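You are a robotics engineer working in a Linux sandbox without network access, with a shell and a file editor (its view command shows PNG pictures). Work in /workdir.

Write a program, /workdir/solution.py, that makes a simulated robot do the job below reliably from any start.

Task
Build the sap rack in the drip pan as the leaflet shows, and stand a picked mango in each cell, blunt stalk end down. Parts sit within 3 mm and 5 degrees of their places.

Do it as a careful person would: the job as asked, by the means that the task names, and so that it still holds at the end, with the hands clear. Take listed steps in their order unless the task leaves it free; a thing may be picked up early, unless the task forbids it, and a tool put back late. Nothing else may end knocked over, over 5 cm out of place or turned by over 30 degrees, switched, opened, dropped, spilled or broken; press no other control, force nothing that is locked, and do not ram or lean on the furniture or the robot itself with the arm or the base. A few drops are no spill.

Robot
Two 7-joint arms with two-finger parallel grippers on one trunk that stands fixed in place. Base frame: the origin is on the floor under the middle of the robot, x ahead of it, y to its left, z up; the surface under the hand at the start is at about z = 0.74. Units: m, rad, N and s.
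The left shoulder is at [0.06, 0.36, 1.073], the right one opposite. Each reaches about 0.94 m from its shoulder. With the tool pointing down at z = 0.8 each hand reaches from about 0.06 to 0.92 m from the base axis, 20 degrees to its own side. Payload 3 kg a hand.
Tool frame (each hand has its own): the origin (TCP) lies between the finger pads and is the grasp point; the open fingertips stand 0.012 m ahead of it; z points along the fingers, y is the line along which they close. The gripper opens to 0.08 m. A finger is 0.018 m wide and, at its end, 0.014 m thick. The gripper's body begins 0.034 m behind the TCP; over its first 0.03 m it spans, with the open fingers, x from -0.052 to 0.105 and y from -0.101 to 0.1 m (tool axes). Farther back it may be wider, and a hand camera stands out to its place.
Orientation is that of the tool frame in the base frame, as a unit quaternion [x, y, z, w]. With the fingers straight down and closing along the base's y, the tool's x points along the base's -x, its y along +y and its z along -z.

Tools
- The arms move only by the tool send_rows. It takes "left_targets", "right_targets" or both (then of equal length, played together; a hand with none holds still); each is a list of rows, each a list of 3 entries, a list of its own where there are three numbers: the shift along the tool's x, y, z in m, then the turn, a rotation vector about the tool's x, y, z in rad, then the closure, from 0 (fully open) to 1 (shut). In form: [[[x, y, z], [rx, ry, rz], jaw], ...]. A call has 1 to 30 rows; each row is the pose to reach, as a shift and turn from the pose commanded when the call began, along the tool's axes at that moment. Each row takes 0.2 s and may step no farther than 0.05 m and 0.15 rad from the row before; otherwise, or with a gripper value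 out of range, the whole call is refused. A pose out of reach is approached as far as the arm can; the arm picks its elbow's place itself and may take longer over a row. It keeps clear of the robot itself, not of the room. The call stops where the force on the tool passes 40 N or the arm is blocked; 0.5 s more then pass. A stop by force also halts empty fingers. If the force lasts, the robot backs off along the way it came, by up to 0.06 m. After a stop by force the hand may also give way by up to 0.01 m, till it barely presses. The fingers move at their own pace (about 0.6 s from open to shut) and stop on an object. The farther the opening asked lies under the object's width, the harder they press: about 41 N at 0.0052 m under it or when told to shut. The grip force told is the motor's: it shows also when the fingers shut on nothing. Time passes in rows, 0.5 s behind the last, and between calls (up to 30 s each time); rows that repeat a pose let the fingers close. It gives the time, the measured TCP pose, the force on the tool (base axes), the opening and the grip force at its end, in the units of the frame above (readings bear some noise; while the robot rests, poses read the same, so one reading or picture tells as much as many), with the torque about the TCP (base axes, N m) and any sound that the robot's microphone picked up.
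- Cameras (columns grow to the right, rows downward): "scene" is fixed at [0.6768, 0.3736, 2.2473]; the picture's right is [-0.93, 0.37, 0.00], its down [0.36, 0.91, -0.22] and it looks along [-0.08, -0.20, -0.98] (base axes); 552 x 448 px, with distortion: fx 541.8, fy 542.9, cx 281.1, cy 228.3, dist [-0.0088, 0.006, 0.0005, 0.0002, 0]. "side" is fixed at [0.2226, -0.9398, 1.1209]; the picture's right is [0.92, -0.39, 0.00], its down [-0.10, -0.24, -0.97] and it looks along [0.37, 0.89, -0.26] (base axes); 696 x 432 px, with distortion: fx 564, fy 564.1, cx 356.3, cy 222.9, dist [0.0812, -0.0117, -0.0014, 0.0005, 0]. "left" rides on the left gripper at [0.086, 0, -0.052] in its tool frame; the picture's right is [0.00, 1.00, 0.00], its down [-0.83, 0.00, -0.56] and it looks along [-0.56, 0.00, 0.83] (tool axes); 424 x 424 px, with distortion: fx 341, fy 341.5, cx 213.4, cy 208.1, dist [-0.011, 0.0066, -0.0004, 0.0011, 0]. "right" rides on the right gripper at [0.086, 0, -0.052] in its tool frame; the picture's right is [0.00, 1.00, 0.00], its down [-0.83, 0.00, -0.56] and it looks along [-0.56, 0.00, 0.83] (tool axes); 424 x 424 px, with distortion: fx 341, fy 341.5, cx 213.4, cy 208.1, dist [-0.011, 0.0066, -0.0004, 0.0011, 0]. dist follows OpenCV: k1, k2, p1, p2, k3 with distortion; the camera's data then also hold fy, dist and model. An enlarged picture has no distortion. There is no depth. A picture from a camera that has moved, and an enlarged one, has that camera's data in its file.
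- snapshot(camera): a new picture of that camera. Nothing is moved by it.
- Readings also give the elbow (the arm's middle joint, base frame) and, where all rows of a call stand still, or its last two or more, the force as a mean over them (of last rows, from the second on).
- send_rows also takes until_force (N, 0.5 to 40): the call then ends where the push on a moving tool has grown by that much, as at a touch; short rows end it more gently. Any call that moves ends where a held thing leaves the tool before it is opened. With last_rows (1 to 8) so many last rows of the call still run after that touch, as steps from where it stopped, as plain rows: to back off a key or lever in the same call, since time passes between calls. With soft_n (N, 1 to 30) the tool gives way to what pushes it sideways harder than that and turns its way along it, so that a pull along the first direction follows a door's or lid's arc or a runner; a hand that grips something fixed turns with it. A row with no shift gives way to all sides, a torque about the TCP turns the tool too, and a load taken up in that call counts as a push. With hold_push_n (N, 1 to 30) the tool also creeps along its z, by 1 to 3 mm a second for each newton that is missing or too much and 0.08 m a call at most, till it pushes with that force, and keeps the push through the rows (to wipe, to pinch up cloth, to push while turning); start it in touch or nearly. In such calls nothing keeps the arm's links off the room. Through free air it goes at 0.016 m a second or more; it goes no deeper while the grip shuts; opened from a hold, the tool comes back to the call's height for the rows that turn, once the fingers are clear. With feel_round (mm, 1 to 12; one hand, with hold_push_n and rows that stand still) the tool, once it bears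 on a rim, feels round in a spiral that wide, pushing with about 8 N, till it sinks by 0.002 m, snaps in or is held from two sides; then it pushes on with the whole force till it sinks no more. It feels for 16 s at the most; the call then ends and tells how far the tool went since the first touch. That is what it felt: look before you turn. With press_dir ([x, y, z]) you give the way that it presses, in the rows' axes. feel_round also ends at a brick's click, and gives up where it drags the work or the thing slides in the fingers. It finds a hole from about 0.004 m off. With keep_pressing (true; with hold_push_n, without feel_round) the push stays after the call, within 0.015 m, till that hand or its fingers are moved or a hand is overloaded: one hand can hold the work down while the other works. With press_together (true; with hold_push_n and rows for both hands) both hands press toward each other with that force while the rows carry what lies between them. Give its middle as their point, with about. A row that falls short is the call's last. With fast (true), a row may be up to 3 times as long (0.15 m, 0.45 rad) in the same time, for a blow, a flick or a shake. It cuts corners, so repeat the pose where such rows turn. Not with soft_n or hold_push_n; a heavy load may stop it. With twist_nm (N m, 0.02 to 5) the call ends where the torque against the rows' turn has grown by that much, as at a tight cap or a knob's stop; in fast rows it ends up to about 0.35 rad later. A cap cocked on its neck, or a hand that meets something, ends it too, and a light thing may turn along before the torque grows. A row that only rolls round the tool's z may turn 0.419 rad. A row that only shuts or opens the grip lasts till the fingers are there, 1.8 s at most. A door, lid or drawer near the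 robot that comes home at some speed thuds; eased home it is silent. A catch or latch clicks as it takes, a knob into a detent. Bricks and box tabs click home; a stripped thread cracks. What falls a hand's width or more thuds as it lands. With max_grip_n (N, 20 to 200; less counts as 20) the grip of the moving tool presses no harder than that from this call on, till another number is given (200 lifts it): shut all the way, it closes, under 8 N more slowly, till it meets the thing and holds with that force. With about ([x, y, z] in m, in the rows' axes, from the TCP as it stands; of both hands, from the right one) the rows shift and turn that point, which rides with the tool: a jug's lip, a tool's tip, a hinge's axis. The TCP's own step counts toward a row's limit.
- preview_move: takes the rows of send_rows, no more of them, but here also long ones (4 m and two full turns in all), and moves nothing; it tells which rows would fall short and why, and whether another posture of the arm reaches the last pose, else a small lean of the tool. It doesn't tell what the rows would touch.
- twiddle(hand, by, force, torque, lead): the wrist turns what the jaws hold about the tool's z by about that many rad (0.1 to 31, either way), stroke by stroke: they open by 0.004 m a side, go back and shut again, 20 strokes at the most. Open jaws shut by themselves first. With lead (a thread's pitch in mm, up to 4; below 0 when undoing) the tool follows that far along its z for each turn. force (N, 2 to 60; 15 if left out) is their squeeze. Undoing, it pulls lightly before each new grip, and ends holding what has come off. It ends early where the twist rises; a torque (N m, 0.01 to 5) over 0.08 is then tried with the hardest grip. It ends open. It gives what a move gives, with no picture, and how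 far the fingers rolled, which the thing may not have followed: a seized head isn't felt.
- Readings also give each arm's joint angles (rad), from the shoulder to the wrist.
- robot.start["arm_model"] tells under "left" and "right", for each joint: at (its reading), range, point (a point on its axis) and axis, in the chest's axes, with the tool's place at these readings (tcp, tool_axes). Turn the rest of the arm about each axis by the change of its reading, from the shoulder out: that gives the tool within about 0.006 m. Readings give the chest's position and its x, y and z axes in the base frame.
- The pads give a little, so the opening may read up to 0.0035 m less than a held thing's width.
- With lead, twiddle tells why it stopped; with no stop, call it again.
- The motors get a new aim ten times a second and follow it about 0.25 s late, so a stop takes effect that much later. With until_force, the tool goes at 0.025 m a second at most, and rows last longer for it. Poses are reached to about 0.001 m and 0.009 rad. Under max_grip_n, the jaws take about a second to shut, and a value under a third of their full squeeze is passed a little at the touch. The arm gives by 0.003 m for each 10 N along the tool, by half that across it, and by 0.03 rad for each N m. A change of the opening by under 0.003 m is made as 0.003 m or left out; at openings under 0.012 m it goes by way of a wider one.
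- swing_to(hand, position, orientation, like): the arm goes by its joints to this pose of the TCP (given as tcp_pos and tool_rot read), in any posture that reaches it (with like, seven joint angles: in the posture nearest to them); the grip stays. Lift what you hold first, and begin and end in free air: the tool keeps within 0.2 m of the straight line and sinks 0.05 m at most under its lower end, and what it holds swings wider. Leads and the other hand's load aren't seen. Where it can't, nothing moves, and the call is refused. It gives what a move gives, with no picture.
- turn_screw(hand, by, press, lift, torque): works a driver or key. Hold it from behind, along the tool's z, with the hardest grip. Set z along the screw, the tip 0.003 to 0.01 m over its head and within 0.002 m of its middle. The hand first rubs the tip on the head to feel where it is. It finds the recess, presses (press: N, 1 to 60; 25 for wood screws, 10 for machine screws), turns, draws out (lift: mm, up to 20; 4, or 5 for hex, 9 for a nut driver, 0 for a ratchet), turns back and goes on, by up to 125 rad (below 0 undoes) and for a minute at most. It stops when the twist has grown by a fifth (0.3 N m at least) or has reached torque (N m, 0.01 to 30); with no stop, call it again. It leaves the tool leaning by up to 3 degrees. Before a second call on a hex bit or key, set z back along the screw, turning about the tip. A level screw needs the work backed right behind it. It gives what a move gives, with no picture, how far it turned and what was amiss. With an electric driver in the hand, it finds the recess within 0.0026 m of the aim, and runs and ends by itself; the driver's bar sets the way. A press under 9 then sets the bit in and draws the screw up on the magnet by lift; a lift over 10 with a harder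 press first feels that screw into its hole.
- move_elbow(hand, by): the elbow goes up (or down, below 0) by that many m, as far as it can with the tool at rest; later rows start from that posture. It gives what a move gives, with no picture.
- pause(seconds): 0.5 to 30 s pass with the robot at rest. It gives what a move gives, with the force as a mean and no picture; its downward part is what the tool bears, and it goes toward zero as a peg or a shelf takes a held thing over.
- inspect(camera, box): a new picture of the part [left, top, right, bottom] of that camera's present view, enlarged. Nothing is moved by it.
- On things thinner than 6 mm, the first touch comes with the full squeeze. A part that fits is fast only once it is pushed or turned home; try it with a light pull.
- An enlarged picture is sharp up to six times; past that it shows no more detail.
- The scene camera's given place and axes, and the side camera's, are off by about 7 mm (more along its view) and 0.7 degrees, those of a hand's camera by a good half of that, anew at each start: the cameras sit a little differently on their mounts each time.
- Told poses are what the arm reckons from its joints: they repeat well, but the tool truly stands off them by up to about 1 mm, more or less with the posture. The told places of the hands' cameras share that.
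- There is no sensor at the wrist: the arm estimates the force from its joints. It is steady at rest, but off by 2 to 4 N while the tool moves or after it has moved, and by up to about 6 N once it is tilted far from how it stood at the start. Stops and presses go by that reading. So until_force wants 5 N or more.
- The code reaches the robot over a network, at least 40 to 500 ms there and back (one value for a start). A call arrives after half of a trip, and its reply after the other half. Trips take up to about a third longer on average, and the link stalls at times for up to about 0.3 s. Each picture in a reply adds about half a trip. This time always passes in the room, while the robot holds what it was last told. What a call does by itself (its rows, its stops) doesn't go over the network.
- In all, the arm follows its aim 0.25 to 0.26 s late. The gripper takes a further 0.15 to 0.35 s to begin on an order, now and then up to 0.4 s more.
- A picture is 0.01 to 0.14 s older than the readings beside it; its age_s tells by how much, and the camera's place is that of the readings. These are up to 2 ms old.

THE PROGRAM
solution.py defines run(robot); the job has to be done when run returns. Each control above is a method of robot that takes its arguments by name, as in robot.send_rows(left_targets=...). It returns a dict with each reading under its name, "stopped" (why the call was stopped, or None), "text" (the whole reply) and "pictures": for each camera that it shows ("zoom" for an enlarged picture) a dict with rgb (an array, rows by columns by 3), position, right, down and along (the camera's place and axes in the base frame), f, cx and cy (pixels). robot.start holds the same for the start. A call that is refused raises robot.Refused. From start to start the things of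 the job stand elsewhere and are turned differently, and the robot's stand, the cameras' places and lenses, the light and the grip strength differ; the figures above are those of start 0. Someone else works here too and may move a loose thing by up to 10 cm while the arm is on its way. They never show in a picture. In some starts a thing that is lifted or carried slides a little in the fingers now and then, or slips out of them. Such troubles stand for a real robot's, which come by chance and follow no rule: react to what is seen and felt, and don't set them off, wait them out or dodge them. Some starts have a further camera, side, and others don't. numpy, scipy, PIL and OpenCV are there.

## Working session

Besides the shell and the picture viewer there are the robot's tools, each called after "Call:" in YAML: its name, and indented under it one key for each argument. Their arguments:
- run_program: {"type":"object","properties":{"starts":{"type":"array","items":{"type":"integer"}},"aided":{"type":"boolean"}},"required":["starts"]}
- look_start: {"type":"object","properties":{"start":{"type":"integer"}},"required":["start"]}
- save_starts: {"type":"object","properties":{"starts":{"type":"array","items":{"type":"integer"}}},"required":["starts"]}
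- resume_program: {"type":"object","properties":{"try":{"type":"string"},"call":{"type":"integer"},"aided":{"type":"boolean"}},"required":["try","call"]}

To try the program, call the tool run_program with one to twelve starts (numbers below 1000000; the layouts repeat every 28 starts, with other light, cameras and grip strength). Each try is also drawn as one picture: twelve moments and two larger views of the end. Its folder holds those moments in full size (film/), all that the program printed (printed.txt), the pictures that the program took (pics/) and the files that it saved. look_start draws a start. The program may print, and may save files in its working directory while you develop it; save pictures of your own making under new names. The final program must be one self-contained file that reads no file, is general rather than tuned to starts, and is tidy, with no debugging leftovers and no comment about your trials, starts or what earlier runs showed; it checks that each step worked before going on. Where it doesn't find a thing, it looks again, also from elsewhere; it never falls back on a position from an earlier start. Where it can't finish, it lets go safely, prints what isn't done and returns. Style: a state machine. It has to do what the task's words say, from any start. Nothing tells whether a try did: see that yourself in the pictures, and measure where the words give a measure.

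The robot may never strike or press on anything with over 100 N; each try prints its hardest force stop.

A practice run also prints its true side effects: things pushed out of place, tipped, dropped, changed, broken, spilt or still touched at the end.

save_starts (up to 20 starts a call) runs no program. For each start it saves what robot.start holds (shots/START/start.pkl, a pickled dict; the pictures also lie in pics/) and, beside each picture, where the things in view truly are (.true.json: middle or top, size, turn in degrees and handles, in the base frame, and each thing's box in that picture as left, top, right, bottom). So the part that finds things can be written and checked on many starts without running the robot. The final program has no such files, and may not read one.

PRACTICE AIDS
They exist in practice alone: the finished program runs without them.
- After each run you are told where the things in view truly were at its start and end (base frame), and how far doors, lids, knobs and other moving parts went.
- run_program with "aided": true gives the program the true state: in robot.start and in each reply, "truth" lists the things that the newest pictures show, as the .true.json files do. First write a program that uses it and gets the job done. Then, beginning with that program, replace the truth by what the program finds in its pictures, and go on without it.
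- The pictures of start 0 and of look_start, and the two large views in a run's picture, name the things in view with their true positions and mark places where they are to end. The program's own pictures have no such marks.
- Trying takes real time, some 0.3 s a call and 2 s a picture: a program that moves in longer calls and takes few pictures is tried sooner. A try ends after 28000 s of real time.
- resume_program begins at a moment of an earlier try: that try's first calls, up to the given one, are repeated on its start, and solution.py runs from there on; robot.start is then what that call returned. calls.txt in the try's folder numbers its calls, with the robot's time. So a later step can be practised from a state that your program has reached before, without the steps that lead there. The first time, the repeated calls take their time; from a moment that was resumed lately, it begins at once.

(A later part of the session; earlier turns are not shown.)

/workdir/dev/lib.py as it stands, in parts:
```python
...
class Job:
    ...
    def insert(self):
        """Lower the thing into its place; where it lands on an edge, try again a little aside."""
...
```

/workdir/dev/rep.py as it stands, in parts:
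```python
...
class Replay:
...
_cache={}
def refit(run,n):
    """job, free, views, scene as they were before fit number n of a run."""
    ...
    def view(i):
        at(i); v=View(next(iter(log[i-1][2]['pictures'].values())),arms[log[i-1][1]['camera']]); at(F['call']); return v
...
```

View /workdir/runs/071_start234/film.png

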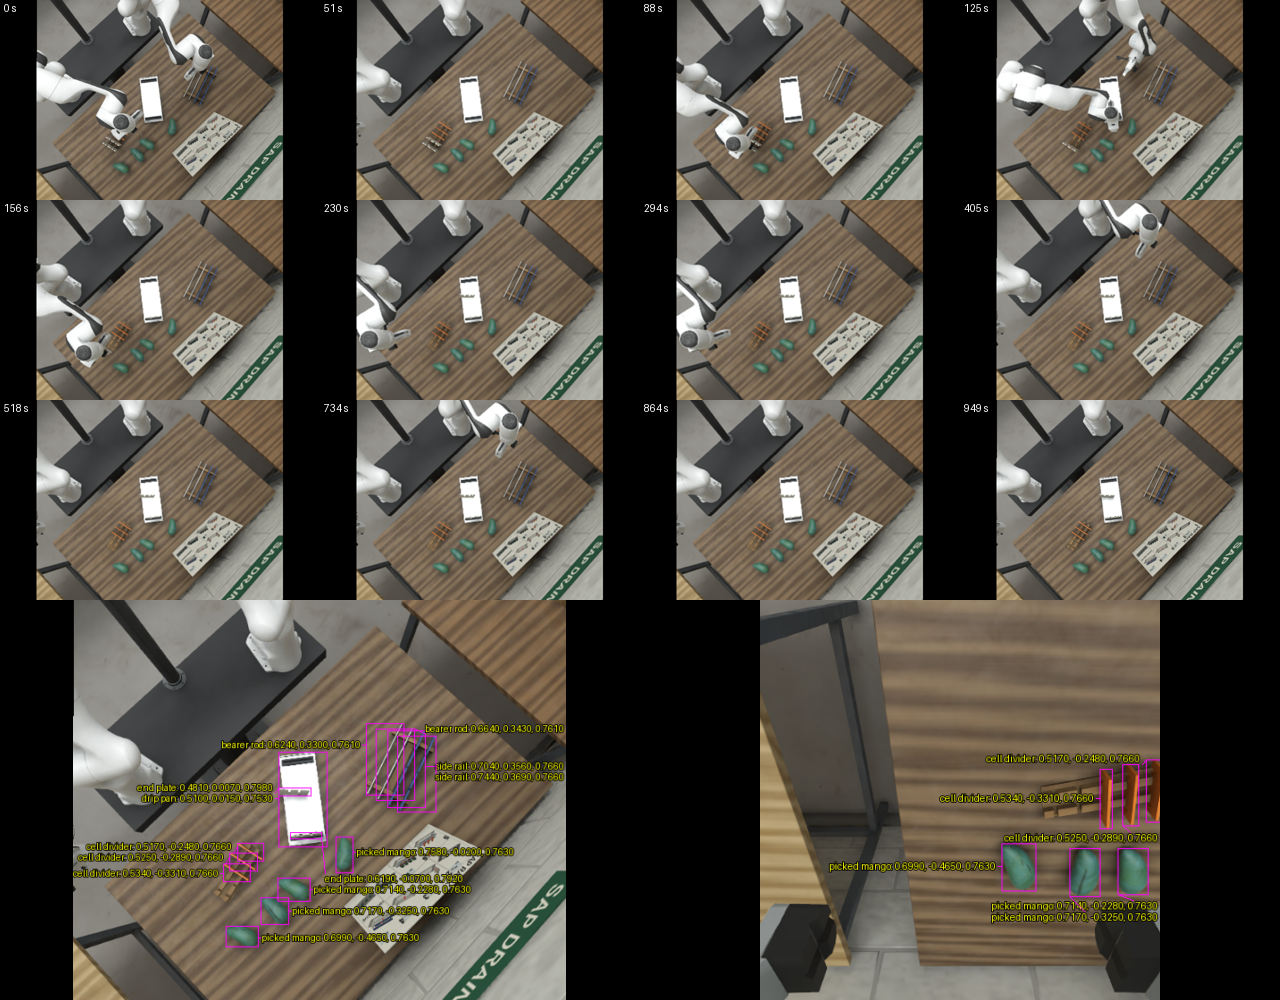

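```bash
cd /workdir && grep -n "^class \|^def " src/c_vision.py && sed -n '/^class Hunt/,$p' src/c_vision.py
```

```text
6:def chroma(rgb):
11:def colour_cast(pictures):
20:def lookup(image, pixels):
27:class View:
169:def rays_hit(start, way, blocks):
178:class Match:
192:def leeway(x, y, z, roll, pitch, yaw):
206:def fit(free, views, scene, reaches=COARSE, calibrate=False):
265:def find_mount(views):
276:def search(body, places, views, scene):
311:def nearby(body, distance, angle, step):
319:def slid(body, pivot, along, up, angle):
326:def rocked(body):
333:def leaning(body):
340:def best_fit(body, freedom, frames, views, scene):
349:def trace(body, freedom, places, views, scene):
359:class Hunt:
421:class RodHunt(Hunt):
448:class TableMap:
492:def island(colour, half_x, half_y, y=0, margin=14, weight=1.0):
class Hunt:
    """A search for a flat part that lies anyhow: guesses climb to where its outline has the most contrast."""
    LEAST_CONTRAST = 0.1
    random = np.random.default_rng(0)

    def __init__(self, kind, views, known):
        shape = kind.pieces[0][0]
        rim = np.flatnonzero(shape.normals[:, 1, 1] > 0.5)
        rim = rim[np.linspace(0, len(rim) - 1, 40).astype(int)]
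        self.middle = kind.corners.mean(axis=0)
        self.points, self.outward = shape.points[rim] * (1, 0, 1) - self.middle, shape.normals[rim, 0]
        colour, twins = "ivory" if kind is PLATE else shape.colour, [body for body in known if body.kind is kind]
        self.maps = {view: view.unexplained(view.maps[colour], twins) for view in views}

    def guesses(self, view, count=3000):
        """Poses on the patches of colour in a view; most of them lie nearly flat or stand nearly upright."""
        colour, random = self.maps[view].astype(float) ** 3 + 1e-9, self.random
        cells = random.choice(colour.size, count, p=colour.ravel() / colour.sum())
        pixels = np.transpose(np.unravel_index(cells, colour.shape)[::-1])
        rays = np.c_[(pixels - view.centre) / view.focal, np.ones(count)] @ view.camera[:3, :3].T
        heights = TABLE + 0.11 * random.random(count) ** 2
        tilts = random.standard_cauchy((count, 2)) * (6, 12) + np.outer(random.random(count) < 0.6, (0, 90))
        frames = np.tile(np.eye(4), (count, 1, 1))
        frames[:, :3, :3] = Rotation.from_euler("ZYX", np.c_[360 * random.random(count), tilts] * DEG).as_matrix()
        frames[:, :3, 3] = view.camera[:3, 3] + rays * ((heights - view.camera[2, 3]) / rays[:, 2])[:, None]
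        return frames

    def contrast(self, frames, blur):
        """For each pose, how much more of the colour lies just inside the outline than just outside."""
        probes = np.r_[self.points - blur * self.outward, self.points + blur * self.outward]
        total, count = np.zeros(len(frames)), np.full(len(frames), 0.5)
        for view, colour in self.maps.items():
            seen = view.holds(view.project(frames[:, :3, 3])[0])
            if seen.any():
                near = frames[seen]
                pixels = view.project(probes @ near[:, :3, :3].transpose(0, 2, 1) + near[:, None, :3, 3])[0]
                squareness = abs((unit(view.camera[:3, 3] - near[:, :3, 3]) * near[:, :3, 1]).sum(axis=1))
                inside, outside = np.hsplit(lookup(cv2.GaussianBlur(colour, (0, 0), 350 * blur), pixels), 2)
                weight = np.logical_and(*np.hsplit(view.holds(pixels), 2)) * (0.2 + squareness[:, None])
                total[seen] += (weight * (inside - outside)).mean(axis=1)
                count[seen] += weight.mean(axis=1)
        return total / count

    def best(self, count=5):
        """The part's likeliest poses, all different."""
        frames = np.concatenate([guesses[self.contrast(guesses, 10 * MM).argsort()[-16:]]
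                                 for guesses in map(self.guesses, self.maps)])
        radius = np.linalg.norm(self.middle * 2 + self.points, axis=1).max()
        for blur in np.geomspace(10 * MM, 2 * MM, 24):
            steps = self.random.normal(size=(30, 6)) * blur * (0.7, 0.7, 0.7, 25, 0.7 / radius, 1 / radius)
            moves = [np.eye(4), *map(from_vector, steps), *(turn(y=k * np.pi / 2) for k in (1, 2, 3)),
                     *(shift(k * blur) for k in (-8, -3, 3, 8))]
            tries = frames[:, None] @ np.array(moves)
            scores = self.contrast(tries.reshape(-1, 4, 4), blur).reshape(len(frames), -1)
            frames, scores = tries[np.arange(len(frames)), scores.argmax(axis=1)], scores.max(axis=1)
        found = []
        while len(found) < count and scores.max() > self.LEAST_CONTRAST:
            found.append(frames[scores.argmax()])
            scores[np.linalg.norm(frames[:, :3, 3] - found[-1][:3, 3], axis=1) < 0.02] = 0
        return [frame @ shift(*-self.middle) for frame in found]


class RodHunt(Hunt):
    """The same for a rod, which shows as a thin line that ends where it does."""
    LEAST_CONTRAST = 0.27
    LOW, HIGH = (0.24, -0.66, TABLE), (1.05, 0.66, TABLE + 0.2)     # the table's edges make such lines too

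    def __init__(self, views, known):
        self.middle, self.points = np.zeros(3), grid(span(0.18, 0.012), [0], [0])
        solid = [body for body in known if body.kind.pieces]
        self.maps = {view: view.unexplained(view.thin_lines(), solid) for view in views}

    def contrast(self, frames, blur):
        """For each pose, how much of a thin line lies along the rod, less what goes on past its ends."""
        points = self.points @ frames[:, :3, :3].transpose(0, 2, 1) + frames[:, None, :3, 3]
        on_rod = abs(self.points[:, 0]) < 0.147
        signs = np.where(on_rod, ((points > self.LOW) & (points < self.HIGH)).all(axis=2), -1)
        total, count = 0, 2.0
        for view, lines in self.maps.items():
            pixels = view.project(points)[0]
            seen = view.holds(pixels)
            total += (signs * seen * lookup(cv2.GaussianBlur(lines, (0, 0), 350 * blur + 1), pixels)).mean(axis=1)
            count += (seen * on_rod).mean(axis=1)
        return total / count

    def best(self, count=1):
        return [frame @ turn(x=np.arctan2(-frame[2, 1], frame[2, 2])) for frame in super().best(count)]


class TableMap:
    """The views laid flat over the table, to find things by their footprints."""
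    STEP = 3 * MM
    X, Y = np.arange(0.15, 1.15, STEP), np.arange(-0.7, 0.7, STEP)

    def __init__(self, views):
        self.views = views
        self.cells = np.stack(np.meshgrid(self.X, self.Y, [0.0]), axis=-1)[:, :, 0]

    def layer(self, colour, height):
        total, count = 0, 0
        for view in self.views:
            points = self.cells + (0, 0, TABLE + height)
            pixels, depth = view.project(points)
            inside = view.holds(pixels) & (depth > 0.05)
            inside[inside] = ~view.hidden(points[inside], view.screens([]))
            total, count = total + inside * lookup(view.maps[colour], pixels), count + inside
        return (total / np.maximum(count, 1)).astype(np.float32)

    def find(self, footprint, height, count, yaws, apart=0.04):
        """The best places (x, y, yaw) for a footprint: rectangles (colour, weight, x0, x1, y0, y1)."""
        colours = {row[0] for row in footprint}
        layers = {colour: self.layer(colour, height) for colour in colours}
        reach = np.hypot(*np.abs([row[2:] for row in footprint]).reshape(-1, 2, 2).max(axis=(0, 2)))
        x, y = np.meshgrid(*[span(reach, self.STEP / MM)] * 2)
        scores = []
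        for yaw in yaws:
            u, v = x * np.cos(yaw) + y * np.sin(yaw), y * np.cos(yaw) - x * np.sin(yaw)
            kernels = dict.fromkeys(colours, 0)
            for colour, weight, x0, x1, y0, y1 in footprint:
                inside = (u > x0) & (u < x1) & (v > y0) & (v < y1)
                kernels[colour] = kernels[colour] + weight * inside / inside.sum()
            scores.append(sum(cv2.filter2D(layers[colour], -1, kernel.astype(np.float32),
                                           borderType=cv2.BORDER_CONSTANT)
                              for colour, kernel in kernels.items()))
        best, which = np.max(scores, axis=0), np.argmax(scores, axis=0)
        places = []
        while len(places) < count and best.max() > 0.15:
            cell = np.unravel_index(best.argmax(), best.shape)
            places.append((*self.cells[cell][:2], yaws[which[cell]]))
            best[np.linalg.norm(self.cells - self.cells[cell], axis=-1) < apart] = 0
        return places


def island(colour, half_x, half_y, y=0, margin=14, weight=1.0):
    """A footprint: a patch of a colour with none of it round about."""
    share = half_x * half_y / ((half_x + margin) * (half_y + margin))
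    return [(colour, weight / (1 - share), -half_x, half_x, y - half_y, y + half_y),
            (colour, -weight / (1 - share), -half_x - margin, half_x + margin,
             y - half_y - margin, y + half_y + margin)]


FOOTPRINTS = {
    PAN: (island("grey", 165, 66) + [("dark", 0.25, x - 10, x + 10, -55, 55) for x in (-138, 138)]
          + [("dark", -0.5, -110, 110, -50, 50)], 12 * MM),
    STAND: ([row for y in (0, 42, 84) for row in island("orange", 52, 8, y, weight=1 / 3)]
            + [("pale", 0.3, -52, 52, -95, -35)], 30 * MM),
    REST: ([row for y in (21, 63) for row in island("blue", 152, 8, y, weight=0.5)]
           + [("grey", 0.2, -140, 140, y - 5, y + 5) for y in (-63, -21)], 26 * MM),
    LEAFLET: ([("pale", 1, -205, 205, 0, 45), ("pale", -0.6, -210, 210, -35, 0),
               ("pale", -0.2, -260, -215, 0, 30), ("pale", -0.2, 215, 260, 0, 30)], 0.0),
    MANGO: (island("green", 50, 23, margin=10), 25 * MM),
}
```

```bash
cd /workdir && awk '/^\[(10[5-9]|1[1-3][0-9]|34[0-4])\]/' runs/071_start234/debug.txt | cut -c1-150 | grep -v mango | grep -v " at \[.*F \[" | head -70; ls runs/071_start234/pics | sed -n 1,400p | grep png | sed -n 24,42p | tr '\n' ' '
```

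```text
[105] NOTE lies [([619, -70, 792], 0), ([481, 7, 798], 8)]
[105] == carry cpu 39s real 242s
[105] SETBACK the end plate has slipped out of the fingers
[105] == recover cpu 39s real 242s
[106] == survey cpu 39s real 243s
[124] == take_stock cpu 40s real 259s
[124] fit101 drip pan share 0.91 moved [ 0.1  -0.44  0.2  -0.02 -0.02  0.13] at [510.69  15.35 740.49] 141.8
[124] fit102 drip pan share 0.38 moved [-0.31 -0.65  0.06 -0.   -0.02  0.24] at [515.86  11.55 740.35] 142.0
[124] fit103 drip pan share 0.57 moved [-0.49  0.04  0.28 -0.02  0.01  0.  ] at [506.15  18.32 740.56] 141.7
[124] fit104 plate stand share 0.82 moved [-0.34  0.19  0.04  0.01  0.   -0.09] at [ 533.81 -330.63  740.57] 12.1
[124] fit105 rail rest share 0.90 moved [-0.03 -0.01  0.18  0.02 -0.   -0.02] at [684.44 348.97 739.91] -72.2
[124] fit106 leaflet share 0.91 moved [ 0.25  0.67  0.15  0.   -0.01 -0.02] at [895.75  60.02 740.17] -92.1
[131] fit107 drip pan share 0.87 moved [ 0.39  0.33 -0.29  0.05 -0.01  0.08] at [510.19  15.33 740.2 ] 141.9
[131] fit108 drip pan share 0.48 moved [ 0.56  0.65  0.01 -0.01  0.04 -0.05] at [514.57  11.48 740.51] 141.8
[131] fit109 drip pan share 0.29 moved [-0.18  0.65  0.15  0.01 -0.01 -0.03] at [505.72  18.43 740.63] 141.8
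[131] fit110 end plate share 0.84 moved [-0.3   0.29 -0.43  0.08  0.09 -0.42] at [619.24 -69.69 744.9 ] -128.5
[131] fit111 end plate share 0.86 moved [-0.24  0.14 -0.29  0.04  0.06 -0.36] at [619.09 -69.64 745.04] -128.4
[131] fit112 end plate share 0.87 moved [-0.01  0.02 -0.02  0.    0.   -0.  ] at [619.26 -69.69 744.89] -128.5
[131] fit113 bearer rod share 0.54 moved [-0.13 -0.25  0.02 -0.02 -0.07 -0.01] at [624.   329.56 760.63] -72.2
[131] fit114 bearer rod share 0.54 moved [-0.03 -0.08  0.03 -0.03 -0.05 -0.01] at [623.91 329.57 760.66] -72.2
[131] fit115 bearer rod share 0.54 moved [-0.13 -0.25  0.02 -0.02 -0.07 -0.01] at [624.   329.56 760.63] -72.2
[131] fit116 bearer rod share 0.63 moved [-0.06 -0.23  0.01  0.02 -0.08 -0.01] at [664.01 342.59 760.79] -72.2
[131] fit117 bearer rod share 0.64 moved [-0.01 -0.08  0.02  0.02 -0.06 -0.02] at [663.94 342.57 760.81] -72.2
[131] fit118 bearer rod share 0.63 moved [-0.06 -0.23  0.01  0.02 -0.08 -0.01] at [664.01 342.59 760.79] -72.2
[131] fit119 side rail share 0.91 moved [0.05 0.   0.17 0.23 0.05 0.02] at [704.43 355.27 748.29] -72.1
[131] fit120 side rail share 0.93 moved [ 0.07 -0.12  0.13 -0.06  0.06  0.03] at [744.3  368.09 748.4 ] -72.1
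[131] fit121 cell divider share 0.79 moved [ 0.58 -0.07 -0.02 -0.13 -0.02 -0.1 ] at [ 534.61 -330.85  748.48] 11.9
[131] fit122 cell divider share 0.91 moved [ 0.33 -0.19 -0.01 -0.72 -0.03 -0.06] at [ 525.4  -289.37  748.54] 12.0
[131] fit123 cell divider share 0.85 moved [ 0.46  0.14 -0.02  0.12 -0.05  0.01] at [ 516.85 -248.29  748.61] 12.1
[131] fit124 end plate share 0.30 moved [ 0.07 -0.9  -0.2  -0.23  0.14  0.52] at [400.8  100.94 744.86] -127.6
[131] fit125 end plate share 0.28 moved [-0.01 -0.74  0.09  0.02  0.56  1.05] at [400.22 101.4  744.95] -126.5
[131] fit126 end plate share 0.20 moved [ 0.26 -1.21 -2.86 -0.79 -0.07  0.75] at [392.56  90.95 762.28] -127.3
[138] fit143 end plate share 0.00 moved [ 0.19 -0.03  0.01 -0.08  0.01 -0.01] at [ 551.6  -412.77  748.43] 12.1
[138] fit144 end plate share 0.00 moved [ 0.2  -0.03  0.   -0.08  0.01 -0.02] at [ 551.8  -412.75  748.43] 12.1
[138] fit145 end plate share 0.00 moved [ 0.39  0.    0.   -0.06  0.01  0.  ] at [ 585.85 -404.6   748.47] 12.1
[138] fit146 end plate share 0.00 moved [-0.18  0.04  0.01 -0.44 -0.   -0.02] at [ 542.42 -371.71  748.51] 12.1
[138] fit147 end plate share 0.00 moved [-0.12  0.02  0.01 -0.09 -0.   -0.01] at [ 542.31 -371.72  748.52] 12.1
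[138] fit148 end plate share 0.00 moved [ 0.29 -0.02 -0.    0.11  0.01 -0.01] at [ 584.29 -362.    748.54] 12.1
[138] fit149 end plate share 0.47 moved [ 0.98 -1.16 -0.95 -4.13 -2.05 -2.12] at [987.25 743.88 761.8 ] -109.4
[138] fit150 end plate share 0.40 moved [ 0.23  0.07  0.03 -1.67 -0.27  1.49] at [937.07 274.24 773.42] -168.8
[138] fit151 end plate share 0.43 moved [ 0.67 -1.86 -1.13  0.83  1.01 -3.52] at [924.22 159.1  789.91] -1.6
[138] fit152 end plate share 0.13 moved [-0.88  0.01 -0.13  1.3   1.45  0.87] at [ 268.18 -425.91  782.46] -66.9
[138] fit153 end plate share 0.37 moved [-1.73  0.77 -0.1   1.9   0.65  2.49] at [914.55 -22.11 788.08] 178.1
[138]    drip pan None [510.19  15.33 740.2 ] 141.9 up 1.0
[138]    plate stand None [ 533.81 -330.63  740.57] 12.1 up 1.0
[138]    end plate 0 [618.83 -69.74 745.34] -128.1 up 1.0
[138]    cell divider None [ 534.61 -330.85  748.48] 11.9 up 1.0
[138]    cell divider None [ 525.4  -289.37  748.54] 12.0 up 1.0
[138]    cell divider None [ 516.85 -248.29  748.61] 12.1 up 1.0
[138]    rail rest None [684.44 348.97 739.91] -72.2 up 1.0
[138]    bearer rod None [624.   329.56 760.63] -72.2 up 1.0
[138]    bearer rod None [663.94 342.57 760.81] -72.2 up 1.0
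[138]    side rail None [704.43 355.27 748.29] -72.1 up 1.0
[138]    side rail None [744.3  368.09 748.4 ] -72.1 up 1.0
[138]    leaflet None [895.75  60.02 740.17] -92.1 up 1.0
[138] == choose cpu 60s real 351s
[138] SETBACK one end plate is missing
[138] == recover cpu 60s real 351s
[138] == survey cpu 60s real 351s
[344] fit461 end plate share 0.00 moved [-0.16 -0.01  0.   -0.1  -0.01  0.  ] at [ 550.87 -412.96  748.22] 12.1
[344] fit462 end plate share 0.00 moved [-0.15 -0.01  0.   -0.07 -0.01  0.  ] at [ 550.72 -413.01  748.22] 12.1
[344] fit463 end plate share 0.00 moved [-0.09  0.01  0.    0.   -0.01 -0.01] at [ 587.43 -404.28  748.27] 12.1
[344] fit464 end plate share 0.00 moved [ 0.01  0.05  0.   -0.4  -0.   -0.01] at [ 542.19 -371.81  748.3 ] 12.1
[344] fit465 end plate share 0.00 moved [ 0.04  0.03 -0.   -0.05 -0.   -0.01] at [ 542.23 -371.77  748.3 ] 12.1
[344] fit466 end plate share 0.00 moved [ 0.02  0.02 -0.   -0.24 -0.    0.01] at [ 583.65 -362.38  748.31] 12.2
[344] fit467 end plate share 0.39 moved [ 0.85 -0.59  0.24 -0.83  0.18  2.13] at [932.39 648.88 823.23] -169.3
[344] fit468 end plate share 0.43 moved [ 2.26  4.58  2.59  2.41 -0.99  5.17] at [928.2  266.64 789.19] -1.4
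[344] fit469 end plate share 0.41 moved [ 1.38 -2.05  1.89 -0.15 -0.16 -2.7 ] at [ 913.35 -153.44  790.09] -2.5
[344] fit470 end plate share 0.61 moved [-0.63  0.2   0.17 -2.62  1.01  1.29] at [912.31 707.73 823.45] 90.7
[344] fit471 end plate share 0.56 moved [ 0.69 -0.75  0.13  0.13 -0.07  2.18] at [982.23 681.27 769.92] -177.8
079_zoom.png 081_zoom.png 082_zoom.png 096_zoom.png 097_zoom.png 102_zoom.png 107_zoom.png 109_zoom.png 126_scene.png 131_zoom.png 134_zoom.png 136_zoom.png 138_zoom.png 143_zoom.png 145_zoom.png 147_zoom.png 152_zoom.png 155_zoom.png 161_zoom.png 
```

```bash
cd /workdir && sed -n 1,168p src/c_vision.py; cat dev/rep.py; cat dev/debug.py
```

```text
# ---------------------------------------------------------------- seeing

WOOD_CHROMA = np.array([0.18, -0.21])


def chroma(rgb):
    logs = np.log(rgb + 8)
    return logs[..., ::2] - logs[..., 1:2]


def colour_cast(pictures):
    """How far a camera's colours are off, judged by the wood that fills most of its pictures."""
    values = np.concatenate([chroma(cv2.blur(p["rgb"].astype(np.float32), (3, 3))).reshape(-1, 2)
                             for p in pictures])
    warmth = values[:, 0] - values[:, 1]
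    low, high = np.percentile(warmth, (45, 85))
    return np.median(values[(warmth > low) & (warmth < high)], axis=0) - WOOD_CHROMA


def lookup(image, pixels):
    """The image's values at an array of pixel places."""
    places = pixels.reshape(len(pixels), -1, 2).astype(np.float32)
    values = cv2.remap(image, places, None, cv2.INTER_LINEAR, borderMode=cv2.BORDER_REPLICATE)
    return values.reshape(pixels.shape[:-1] + image.shape[2:])


class View:
    """A picture of a hand's camera, with a map of the likelihood of each colour."""

    def __init__(self, picture, arm):
        self.arm, self.opening = arm, arm.opening
        self.told = self.tool = arm.pose
        self.hands = [(arm.pose, finger_shape(arm.opening)[1].blocks),
                      (arm.other.pose, finger_shape(arm.other.opening)[1].blocks),
                      (arm.other.pose, HAND_BLOCKS)]
        self.picture = picture
        self.focal = picture["f"]
        self.centre = np.array([picture["cx"], picture["cy"]]) - 0.3
        self.rgb = cv2.GaussianBlur(picture["rgb"].astype(np.float32), (0, 0), 0.8)
        self.classify()

    def classify(self):
        red, blue = np.moveaxis(chroma(self.rgb) - self.arm.cast, -1, 0)
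        warm, green, light = (red - blue) / 2, -(red + blue) / 2, self.rgb.mean(axis=2)
        grey = ramp(warm, 0.15, 0.09) * ramp(warm, -0.2, -0.12) * ramp(green, 0.14, 0.08)
        maps = dict(orange=ramp(warm, 0.32, 0.44), green=ramp(green, 0.08, 0.17),
                    blue=ramp(warm, -0.1, -0.26) * ramp(green, 0.16, 0.08),
                    grey=grey, steel=grey, pale=grey * ramp(light, 50, 70), dark=grey * ramp(light, 125, 50))
        maps["ivory"] = maps["pale"] * ramp(blue, 0, -0.06)
        self.maps = {name: values.astype(np.float32) for name, values in maps.items()}

    def changes(self, earlier):
        """This view with only what has come since an earlier one from the same place, taken for steel."""
        pixels = np.indices(self.rgb.shape[1::-1]).T
        before = lookup(earlier.rgb, (pixels - self.centre) / self.focal * earlier.focal + earlier.centre)
        before *= np.median((self.rgb + 8) / (before + 8), axis=(0, 1))
        change = np.linalg.norm(self.rgb - before, axis=2)
        view, noise = copy(self), 2 * np.median(change)
        view.rgb, view.maps = 0 * self.rgb, dict(steel=ramp(change - noise, 2, 26).astype(np.float32))
        return view

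    @property
    def camera(self):
        return self.tool @ self.arm.mount

    def place_of(self, body):
        """The body's pose at the time of this picture."""
        return self.tool @ body.frame if body.base is self.arm else body.pose

    def project(self, points):
        """Pixels and depths."""
        local = apply(inverse(self.camera), points)
        depth = np.maximum(local[..., 2], 1e-3)
        return local[..., :2] / depth[..., None] * self.focal + self.centre, depth

    def holds(self, pixels):
        return ((pixels > 3) & (pixels < np.array(self.rgb.shape[1::-1]) - 4)).all(axis=-1)

    def thin_lines(self):
        """A map of the thin grey things, both on other colours and on other shades of grey."""
        disc = cv2.getStructuringElement(cv2.MORPH_ELLIPSE, (15, 15))
        grey, light = self.maps["grey"], np.log(self.rgb.mean(axis=2) + 8)
        streaks = cv2.morphologyEx(light, cv2.MORPH_CLOSE, disc) - cv2.morphologyEx(light, cv2.MORPH_OPEN, disc)
        lines = np.maximum(cv2.morphologyEx(grey, cv2.MORPH_TOPHAT, disc), grey * ramp(streaks, 0.1, 0.4))
        return lines * ramp(self.rgb.mean(axis=2), 20, 40)

    def unexplained(self, values, bodies):
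        """A map without what these bodies take up. The pan's thin floor doesn't count."""
        taken = np.zeros(values.shape, np.uint8)
        for body in bodies:
            for frame, half, rounding in body.kind.slabs:
                corners = grid(*np.outer(half + rounding, (-1, 1)))
                pixels, depth = self.project(apply(self.place_of(body) @ frame, corners))
                if depth.min() > 0.02 and half[2] + rounding > 2 * MM:
                    cv2.fillConvexPoly(taken, cv2.convexHull(pixels.round().astype(np.int32)), 1)
        square = np.ones((3, 3))
        return cv2.morphologyEx(values * (1 - cv2.dilate(taken, square)), cv2.MORPH_OPEN, square)

    def screens(self, bodies):
        """The (pose, blocks) of all that can hide something in this picture."""
        found = list(self.hands)
        for body in bodies:
            found += [(self.place_of(body) @ local, shape.blocks)
                      for shape, local in body.kind.pieces if len(shape.blocks)]
        return found

    def hidden(self, points, screens):
        """Which of the points lie behind the screens."""
        covered = np.zeros(len(points), bool)
        for frame, blocks in screens:
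            back = inverse(frame)
            start = apply(back, points)
            way = apply(back, self.camera[:3, 3]) - start + 1e-9
            bounds = np.stack([blocks[..., 0].min(axis=0), blocks[..., 1].max(axis=0)], axis=-1)
            near = np.flatnonzero(rays_hit(start, way, bounds[None]) & ~covered)
            covered[near] = rays_hit(start[near], way[near], blocks)
        return covered

    def edges(self, shape, frame, screens):
        """Visible samples: points, pixels, outward normals, outline flags, weights, pixels per m."""
        points, along, outward, outline = shape.facing(apply(inverse(frame), self.camera[:3, 3]))
        world = apply(frame, points)
        pixels, depth = self.project(world)
        along, outward = (self.project(apply(frame, points + 1e-4 * way))[0] - pixels
                          for way in (along, unit(outward)))
        scale = self.focal / depth
        weight = np.minimum(np.linalg.norm(along, axis=1) / (1e-4 * scale), 1)
        normal = unit(along[:, ::-1] * (1, -1))
        normal[(normal * outward).sum(axis=1) < 0] *= -1
        keep = self.holds(pixels) & (depth > 0.02) & (weight > 0.15)
        keep[keep] = ~self.hidden(world[keep], screens)
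        return [a[keep] for a in (world, pixels, normal, outline, weight, scale)]

    def match(self, shape, frame, screens, reach):
        """Look across each visible sample, about `reach` far, for an edge of the shape's colour."""
        points, pixels, normal, outline, weight, scale = self.edges(shape, frame, screens)
        if not len(points):
            return None
        spread = np.maximum(reach * scale, 1.5)
        steps = span(min(1.5 * spread.max(), 60) + 3, 1.0)
        line = pixels[:, None] + steps[:, None] * normal[:, None]
        sideways = normal[:, None, ::-1] * (1, -1)
        profile = sum(lookup(self.rgb, line + k * sideways) for k in (-1.5, 0, 1.5)) / 3
        colour = lookup(self.maps[shape.colour], line)
        if shape.colour == "steel":     # it mirrors the table at its rim, and differs only in hue
            profile = np.dstack([profile, 80 * colour])
        slope = np.linalg.norm(np.gradient(profile, axis=1), axis=2)
        inside, outside = np.roll(colour, 2, axis=1), np.roll(colour, -2, axis=1)
        evidence = np.where(outline[:, None], inside * (1 - 0.5 * outside), 0.7 * inside * outside)
        peak = (slope >= np.roll(slope, 1, 1)) & (slope > np.roll(slope, -1, 1)) & (slope > 2)
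        peak[:, :2] = peak[:, -2:] = False
        merit = peak * slope / (slope + 10) * (0.1 + evidence)
        rows = np.arange(len(points))
        best = (merit * np.exp(-0.5 * (steps / spread[:, None]) ** 2)).argmax(axis=1)
        best = np.clip(best, 1, len(steps) - 2)
        before, at, after = (slope[rows, best + k] for k in (-1, 0, 1))
        fraction = 0.5 * (before - after) / np.minimum(before - 2 * at + after, -1e-6)
        miss = steps[best] + np.clip(fraction, -0.5, 0.5)
        tolerance = np.maximum(0.5 * reach * scale, 0.6)
        good = peak[rows, best] & (evidence[rows, best] > 0.25) & (abs(miss) < 2 * tolerance)
        camera = inverse(self.camera)
        local = apply(camera, points)
        pull = np.c_[normal, -(normal * local[:, :2]).sum(axis=1) / local[:, 2]] * scale[:, None]
        return Match(points, pull @ camera[:3, :3], miss,
                     merit[rows, best] * np.sqrt(weight) / (1 + (miss / tolerance) ** 2) ** 2,
                     weight * outline * (0.2 if shape.colour == "steel" else 1), good)


# offline: rebuild Views from a run's log
import sys; sys.path.insert(0,'/workdir/dev')
from lib import *
import pickle
from mont import mont
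np.set_printoptions(precision=2,suppress=True,linewidth=200)
def v6(T):
    v=to_vector(T); return np.r_[v[:3]/MM,v[3:]/DEG]
class R: pass
def load(run):
    st,log=pickle.load(open(f'runs/{run}/log.pkl','rb'))
    r=R(); r.start=st; job=Job(r); link=job.arms[0].link; arms={a.name:a for a in job.arms}; views={}
    for i,(c,k,rep) in enumerate(log,1):
        if 'left_tcp_pos' in rep: link.readings=rep
        if c=='inspect' and k['camera'] in arms: views[i]=View(next(iter(rep['pictures'].values())),arms[k['camera']])
    return job,views,log
class Replay:
    """A robot that gives the logged replies in order."""
    class Refused(Exception): pass
    def __init__(s,run):
        s.start,s.log=pickle.load(open(f'runs/{run}/log.pkl','rb')); s.i=0
    def __getattr__(s,name):
        def f(**k):
            while s.log[s.i][0]!=name and name=='inspect':
                s.i+=1
            if s.log[s.i][0]!=name: return next(r for c,_,r in s.log[s.i::-1] if 'left_tcp_pos' in r and c!='inspect')
            s.i+=1; return s.log[s.i-1][2]
        return f
def overlay(view,bodies,scene=(),fingers=False,scale=2):
    im=cv2.resize(np.ascontiguousarray(view.picture['rgb'][...,::-1]),None,fx=scale,fy=scale,interpolation=cv2.INTER_CUBIC)
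    scene=list(scene)+[b for body in bodies for b in [body]+body.riders if b not in scene]
    sc=view.screens(scene)
    items=[(sh,view.place_of(b)@l,sc) for b in bodies for sh,l in b.pieces(without=bodies)]
    if fingers: items.append((finger_shape(view.opening)[0],view.tool,[]))
    for shape,fr,sc in items:
        e=view.edges(shape,fr,sc); m=view.match(shape,fr,sc,0.6*MM)
        if m is None: continue
        for p,o,g in zip(e[1],e[3],m.confirmed):
            cv2.circle(im,tuple(int(round(x)) for x in (p+0.5)*scale-0.5),1 if scale>1 else 0,((0,255,0) if g else (0,0,255)) if o else (255,255,0),-1)
    return im

KINDS={k.name:k for k in (PLATE,ROD,RAIL,DIVIDER,MANGO,PAN,STAND,REST,LEAFLET)}; KINDS['mango*']=GRIPPED_MANGO
_cache={}
def refit(run,n):
    """job, free, views, scene as they were before fit number n of a run."""
    if run not in _cache:
        _cache.clear(); _cache[run]=pickle.load(open(f'runs/{run}/log.pkl','rb')),pickle.load(open(f'runs/{run}/fits.pkl','rb'))
    (st,log),fits=_cache[run]; F=fits[n]
    r=R(); r.start=st; job=Job(r); link=job.arms[0].link; arms={a.name:a for a in job.arms}
    for a in job.arms: a.mount,a.cast=F['arms'][a.name]
    def at(i):
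        link.readings=next((rep for c,k,rep in log[i-1::-1] if 'left_tcp_pos' in rep),st)
    def view(i):
        at(i); v=View(next(iter(log[i-1][2]['pictures'].values())),arms[log[i-1][1]['camera']]); at(F['call']); return v
    views=[]
    for i,told in F['views']:
        v=view(i); v.told=v.tool=told; views.append(v)
    B=[Body(KINDS[k],f) for k,f,_,_ in F['bodies']]
    for b,(_,_,base,seat) in zip(B,F['bodies']):
        b.seat=seat
        if base is not None: b.base=arms[base] if isinstance(base,str) else B[base]; b.base.riders.append(b)
    job.room.bodies=B; job.view=view; job.log=log
    return job,{B[i]:l for i,l in F['free'].items()},views,B


# ================================================================ debug hooks (never in the final build)
import pickle as _pickle, time as _time, os as _os, traceback as _tb
np.set_printoptions(precision=2, suppress=True, linewidth=200)
_D = dict(n=0, log=[], txt=[], calls=0, t0=_time.time(), truth={})
def _say(*a):
    _D['txt'].append(f"[{_D['calls']}] " + ' '.join(str(x) for x in a))
def _v(T):
    v = to_vector(T); return np.r_[v[:3] / MM, v[3:] / DEG]
def _overlay(view, bodies, scene):
    im = np.ascontiguousarray(view.picture['rgb'][..., ::-1]).copy()
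    scene = list(scene) + [b for body in bodies for b in [body] + body.riders if b not in scene]
    sc = view.screens(scene)
    for body in bodies:
        for shape, local in body.pieces(without=bodies):
            fr = view.place_of(body) @ local
            e = view.edges(shape, fr, sc); m = view.match(shape, fr, sc, 0.6 * MM)
            if m is None: continue
            for p, o, g in zip(e[1], e[3], m.confirmed):
                im[int(round(p[1])), int(round(p[0]))] = ((0, 255, 0) if g else (0, 0, 255)) if o else (255, 255, 0)
    return im
_fit = fit
def fit(free, views, scene, reaches=COARSE, calibrate=False):
    before = {b: b.frame for b in free}
    _ids = {id(b): i for i, b in enumerate(list(scene) + [b for b in free if b not in scene])}
    _D.setdefault('fits', {})[_D['n'] + 1] = dict(
        bodies=[(b.kind.name + ('*' if b.kind is GRIPPED_MANGO else ''), b.frame, getattr(b.base, 'name', None) or _ids.get(id(b.base)), b.seat) for b in list(scene) + [b for b in free if b not in scene]],
        free={_ids[id(b)]: l for b, l in free.items()}, views=[(v.call, v.told) for v in views], call=_D['calls'], reaches=reaches,
        arms={a.name: (a.mount, a.cast) for a in views[0].arm.link.arms})
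    r = _fit(free, views, scene, reaches, calibrate)
    _D['n'] += 1
    for b in (free if _D.get('draw', True) or _D['job'].calibrated and len(_D['job'].room.all(PAN)) else ()):
        _say(f"fit{_D['n']} {b.kind.name} share {r[b]:.2f} moved", _v(inverse(before[b]) @ b.frame), 'at', b.pose[:3, 3] / MM, f"{heading(b.pose)/DEG:.1f}")
    if calibrate: _say('mount', views[0].arm.name, _v(inverse(Arm.MOUNT) @ views[0].arm.mount))
    if free and _D.get('draw', True):
        _os.makedirs('dbg', exist_ok=True)
        cv2.imwrite(f"dbg/{_D['n']:03d}.png", np.hstack([_overlay(v, list(free), scene) for v in (views[:1] + views[1:][-1:])]))
    return r
_vinit = View.__init__
def _vi(self, picture, arm):
    self.call = _D['calls']; _vinit(self, picture, arm)
View.__init__ = _vi
_call = Link.call
def _logged(self, control, **k):
    _D['calls'] += 1
    try:
        r = _call(self, control, **k)
    except NoWay as e:
        _D['calls'] -= 1; _say('REFUSED', control, e); raise
    except Setback as e:
        _D['log'].append((control, k, self.readings)); _say('NOTE lost', control, *[(a.pose[:3, 3] / MM).round() for a in self.arms if a.riders], 'thud' if 'thud' in self.readings['text'] else ''); raise
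    _D['log'].append((control, k, r))
    if r.get('stopped'): _say('stopped:', r['stopped'][:110])
    if 'sound' in r.get('text', '').lower() or 'heard' in r.get('text', '').lower(): _say('text:', r['text'][-200:])
    if control == 'send_rows':
        h = 'left' if 'left_targets' in k else 'right'
        if 'until_force' in k or k[h + '_targets'][-1][0] == [0, 0, 0]:
            _say(h, 'at', np.array(r[h + '_tcp_pos']) / MM, 'F', np.array(r[h + '_force']), 'w', r[h + '_gripper_width'], 'g', r[h + '_grip_force'])
    return r
Link.call = _logged
def _wrap(name):
    f = getattr(Job, name)
    def g(self):
        _say('==', name, f"cpu {_time.process_time():.0f}s real {_time.time()-_D['t0']:.0f}s")
        _D['job'] = self
        _D['draw'] = name not in ('survey', 'take_stock')
        try: r = f(self)
        except Setback as e: _say('SETBACK', e); raise
        finally: open('debug.txt', 'w').write('\n'.join(_D['txt']) + '\n')
        if name == 'choose' and self.plan and not self.plan.goal:
            p = self.plan; _say('NOTE rescue', p.arm.name, p.body.kind.name, f'cost {p.cost:.1f}')
        elif name == 'choose' and self.plan and r is not State.FINISH:
            p = self.plan; _say('plan', p.arm.name, p.body.kind.name, 'seat', p.goal.seat, f'cost {p.cost:.1f}', 'lean', round(np.degrees(np.arcsin(p.grip.frame[0, 2]))), 'x', round(p.grip.frame[0, 3] / MM), 'camx', round(p.grip.frame[0, 0], 1), 'az', round(np.degrees(np.arctan2(p.goal.frame[1, 1], p.goal.frame[0, 1]))), p.over_goal)
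        if name == 'check':
            b = self.plan.body
            if b.kind is MANGO: _say('mango in pan', b.frame[:3, 3] / MM, 'axis', b.frame[:3, 0], f'lean {np.degrees(np.arccos(-b.frame[2, 0])):.0f}')
        if name in ('take_stock',):
            for b in self.room.bodies:
                _say('  ', b.kind.name, b.seat, b.pose[:3, 3] / MM, f"{heading(b.pose)/DEG:.1f}", f"up {b.pose[2,2]:.1f}")
        return r
    setattr(Job, name, g)
for _s in State:
    if _s is not State.DONE: _wrap(_s.name.lower())
_seat_of = seat_of
def seat_of(body):
    r = _seat_of(body); m = body.kind.corners.mean(axis=0)
    f = min(body.kind.seats, key=lambda f: np.linalg.norm(apply(f, m) - apply(body.frame, m)))
    _say('SEAT' if r is not None else 'OFFSEAT', body.kind.name, r, (apply(body.frame, m) - apply(f, m)) / MM, np.degrees(np.arccos(np.minimum(1, abs((body.frame[:3, :2] * f[:3, :2]).sum(axis=0))))))
    return r
_watch = Room.watch
def _w(self, holder, point):
    r = _watch(self, holder, point)
    if not r: _say('NOWATCH')
    return r
Room.watch = _w
def run(robot):
    try: Job(robot).run()
    except Exception: _say(_tb.format_exc()); raise
    finally:
        if 'truth' in robot.start:
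            _T = robot.snapshot(camera='scene')['truth']
            _p = [t for t in _T if t['name'] == 'drip pan']
            if _p:
                _P = inverse(level(*_p[0]['centre'][:2], TABLE, _p[0]['yaw'] * DEG))
                _say('TRUTH', '; '.join(f"{t['name'].split()[-1]} {np.round(apply(_P, t['centre']) / MM).astype(int)} y{(t['yaw'] - _p[0]['yaw'] + 180) % 360 - 180:.0f} t{t['tilt']} h{(t['foot_top_z'][1]-t['foot_top_z'][0])/MM:.0f}" for t in _T if t['name'].split()[-1] in ('plate', 'rod', 'rail', 'divider', 'mango')))
        open('debug.txt', 'w').write('\n'.join(_D['txt']) + '\n')
        _pickle.dump((robot.start, _D['log']), open('log.pkl', 'wb'))
        _pickle.dump(_D.get('fits'), open('fits.pkl', 'wb'))
```

```bash
cd /workdir && sed -n 169,358p src/c_vision.py; cat > dev/h1.py <<'E'
import sys; sys.path.insert(0,'/workdir/dev')
from rep import *
run, n = sys.argv[1], int(sys.argv[2])
job, free, views, B = refit(run, n)
call = _c = __import__('rep')._cache[run][1][n]['call']
ids = [i for i, (c, k, r) in enumerate(job.log, 1) if c == 'inspect' and i <= call][-12:]
print(ids)
V = [job.view(i) for i in ids]
pick = [V[i] for i in map(int, sys.argv[3:])]
top = np.hstack([v.picture['rgb'][..., ::-1] for v in pick]); bot = np.hstack([np.dstack([v.maps['ivory'] * 255] * 3).astype(np.uint8) for v in pick])
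cv2.imwrite('pics/h1.png', np.vstack([top, bot]))
E
python3 dev/h1.py 071_start234 149 3 7 8 9
```

```text
def rays_hit(start, way, blocks):
    """Whether a block lies on the way from each start, leaving out its first bit."""
    enter = (blocks[None, :, :, 0] + 0.15 * MM - start[:, None]) / way[:, None]
    leave = (blocks[None, :, :, 1] - 0.15 * MM - start[:, None]) / way[:, None]
    first, last = np.minimum(enter, leave).max(axis=2), np.maximum(enter, leave).min(axis=2)
    return (np.minimum(last, 1) > np.maximum(first, 2.2 * MM / np.linalg.norm(way, axis=1)[:, None])).any(axis=1)


@dataclass
class Match:
    points: np.ndarray
    pull: np.ndarray        # pixels across the edge for each metre that a point moves
    miss: np.ndarray        # pixels from the sample to the edge found
    weight: np.ndarray
    outline: np.ndarray     # how much of the outline each sample stands for
    confirmed: np.ndarray   # whether it lies on an edge of the right colour

    def slopes(self, frame):
        """How the samples move across their edges with a small motion in this frame."""
        pull = self.pull @ frame[:3, :3]
        return np.c_[pull, np.cross(apply(inverse(frame), self.points), pull)]


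def leeway(x, y, z, roll, pitch, yaw):
    """Standard deviations of a pose along its own axes, from millimetres and degrees."""
    return np.array([x * MM, y * MM, z * MM, roll * DEG, pitch * DEG, yaw * DEG])


ON_TABLE = leeway(10, 10, 0.4, 0.1, 0.1, 5)
ARM_ERROR = leeway(0.2, 0.2, 0.2, 0.04, 0.04, 0.06)
OTHER_ARM_ERROR = leeway(1, 1, 1, 0.15, 0.15, 0.15)
MOUNT_ERROR = leeway(4, 4, 8, 0.5, 0.5, 0.5)
COARSE = (4, 3, 2, 1.2, 0.8, 0.6)
ROUGH = (9, 6) + COARSE
FINE = (1.5, 1, 0.7, 0.5)


def fit(free, views, scene, reaches=COARSE, calibrate=False):
    """Move the bodies in `free` (body: leeway) so that their edges lie on those in the views.

    With `calibrate`, the camera's mount is fitted too, with the fingers as a further target.
    Gives for each body the share of its visible outline that was confirmed, along its worst free axis.
    """
    bodies, arm = list(free), views[0].arm
    stations = [next(i for i, other in enumerate(views) if gap(other.told, view.told)[0] < MM)
                for view in views]
    sigma = np.concatenate([*free.values(), *[ARM_ERROR if view.arm is arm else OTHER_ARM_ERROR for view in views],
                            MOUNT_ERROR if calibrate else np.full(6, 1e-9)])
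    state = np.zeros(len(sigma))
    for view in views:
        view.tool = view.told
    start, mount = [body.frame for body in bodies], arm.mount
    scene = list(scene) + [b for body in bodies for b in [body] + body.riders if b not in scene]
    for reach in reaches:
        normal, gradient = np.diag(sigma ** -2), -state / sigma ** 2
        seen, confirmed = np.zeros((2, len(bodies), 3))

        def add(match, *terms):
            slopes = np.zeros((len(match.miss), len(state)))
            for block, frame, sign in terms:
                slopes[:, 6 * block:6 * block + 6] = sign * match.slopes(frame)
            weighted = slopes.T * match.weight
            normal[:] += weighted @ slopes
            gradient[:] += weighted @ match.miss

        for view, station in zip(views, stations):
            screens, tool = view.screens(scene), view.tool
            lens = (len(bodies) + len(views), view.camera, -1)
            for i, body in enumerate(bodies):
                place = view.place_of(body)
                terms = [(i, place, 1), lens]
                if body.base is not view.arm:
                    terms.append((len(bodies) + station, tool, -1))
                for shape, local in body.pieces(without=bodies):
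                    match = view.match(shape, place @ local, screens, reach * MM)
                    if match:
                        add(match, *terms)
                        telling = match.outline[:, None] * unit(match.pull @ place[:3, :3]) ** 2
                        seen[i] += telling.sum(axis=0)
                        confirmed[i] += telling[match.confirmed].sum(axis=0)
            match = calibrate and view.match(finger_shape(view.opening)[0], tool, [], reach * MM / 3)
            if match:
                match.weight *= 0.2
                add(match, lens)
        state += np.linalg.solve(normal, gradient)
        blocks = state.reshape(-1, 6)
        for body, frame, step in zip(bodies, start, blocks):
            body.frame = frame @ from_vector(step)
        for view, station in zip(views, stations):
            view.tool = view.told @ from_vector(blocks[len(bodies) + station])
        arm.mount = mount @ from_vector(blocks[-1])
    overall = confirmed.sum(axis=1) / np.maximum(seen.sum(axis=1), 15)
    by_axis = np.where(sigma.reshape(-1, 6)[:len(bodies), :3] >= MM, (confirmed + 5) / (seen + 5), 1)
    return dict(zip(bodies, np.minimum(overall, by_axis.min(axis=1))))


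def find_mount(views):
    """A first measure of how a camera sits on its hand, from the fingers in its views."""
    arm, results = views[0].arm, []
    for offset in grid((-3, 3), (-3, 3), (-7, 0, 7)):
        arm.mount = arm.MOUNT @ shift(*offset * MM)
        fit({}, views, [], ROUGH, calibrate=True)
        matches = [view.match(finger_shape(view.opening)[0], view.tool, [], 0.3 * MM) for view in views]
        results.append((sum(match.confirmed.sum() for match in matches if match), arm.mount))
    arm.mount = max(results, key=lambda result: result[0])[1]


def search(body, places, views, scene):
    """Put the body where its colours stand out most, and give that contrast, from 0 to 1.

    `places` are frames, shifts for each of them (both in the base frame) and the blur to look with.
    """
    frames, shifts, blur = places
    others = [other for other in scene if other is not body and other.base is not body]
    scores = np.zeros((len(frames), len(shifts)))
    counts = np.zeros(len(frames))
    for view in views:
        screens, softened = view.screens(others), {}
        for i, frame in enumerate(frames):
            own = [(frame @ local, shape.blocks) for shape, local in body.pieces() if len(shape.blocks)]
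            for shape, local in body.pieces():
                points, _, normal, outline, weight, scale = view.edges(shape, frame @ local, screens + own)
                chosen = np.flatnonzero(outline)
                if not len(chosen):
                    continue
                stride = len(chosen) // 50 + 1
                chosen = chosen[::stride]
                if shape.colour not in softened:
                    width = max(0.5 * blur * np.median(scale), 0.5)
                    softened[shape.colour] = cv2.GaussianBlur(view.maps[shape.colour], (0, 0), width)
                colour = softened[shape.colour]
                pixels = view.project(points[chosen] + shifts[:, None])[0]
                across = normal[chosen] * np.maximum(blur * scale[chosen], 1.5)[:, None]
                contrast = (lookup(colour, pixels - across) - lookup(colour, pixels + across))
                scores[i] += stride * (contrast * view.holds(pixels)) @ weight[chosen]
                counts[i] += stride * weight[chosen].sum()
    scores /= np.maximum(counts, 0.7 * counts.max() + 1)[:, None]
    i, j = np.unravel_index(scores.argmax(), scores.shape)
    body.pose = shift(*shifts[j]) @ frames[i]
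    return scores[i, j]


def nearby(body, distance, angle, step):
    """Frames, shifts and blur to search for the body slid over the table and turned about the vertical."""
    place = body.pose
    radius = np.linalg.norm(body.corners[:, :2] - place[:2, 3], axis=1).max()
    frames = [spun(place, a) for a in span(angle, 1.5 * step / min(radius, 0.2))]
    return frames, grid(span(distance, step), span(distance, step), [0]), max(0.8 * step, 1.5 * MM)


def slid(body, pivot, along, up, angle):
    """The same for the body slid and turned between two faces, which lie across the pivot's y."""
    step = min(3 * DEG, 4 * MM / np.linalg.norm(body.kind.corners, axis=1).max())
    frames = [pivot @ turn(y=a) @ inverse(pivot) @ body.pose for a in span(angle, step)]
    return frames, grid(span(along, 2.5 * MM), [0], span(up, 2.5 * MM)) @ pivot[:3, :3].T, 2 * MM


def rocked(body):
    """The same for a part that may have slid along its slot in a store, and lean in it."""
    foot = body.pose @ shift(z=6 * MM)
    frames = [foot @ turn(x=a) @ inverse(foot) @ body.pose for a in span(10 * DEG, 2.5 * DEG)]
    return (frames, *slid(body, foot, 45 * MM, 0, 0)[1:])


def leaning(body):
    """The same for a mango that leans in its cell."""
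    foot = shift(*body.pose[:3, 3] - 0.035 * UP)
    frames = [foot @ turn(x, y) @ inverse(foot) @ body.pose for x, y in grid(*[span(21 * DEG, 7 * DEG)] * 2)]
    return frames, grid(*[span(4 * MM, 2 * MM)] * 3), 2 * MM


def best_fit(body, freedom, frames, views, scene):
    """Fit the body starting from each of the frames and keep the best. Gives its share."""
    results = []
    for body.frame in frames:
        results.append((fit({body: freedom}, views, scene)[body], body.frame))
    share, body.frame = max(results, key=lambda result: result[0])
    return share


def trace(body, freedom, places, views, scene):
    """Fit the body where it is thought to be; if that leaves doubt, search the other places too."""
    share = fit({body: freedom}, views, scene)[body]
    if share < 0.75:
        first = body.frame
        search(body, places, views, scene)
        share = best_fit(body, freedom, [first, body.frame], views, scene)
    return share


[91, 110, 112, 114, 116, 120, 122, 124, 128, 131, 136, 138]
```

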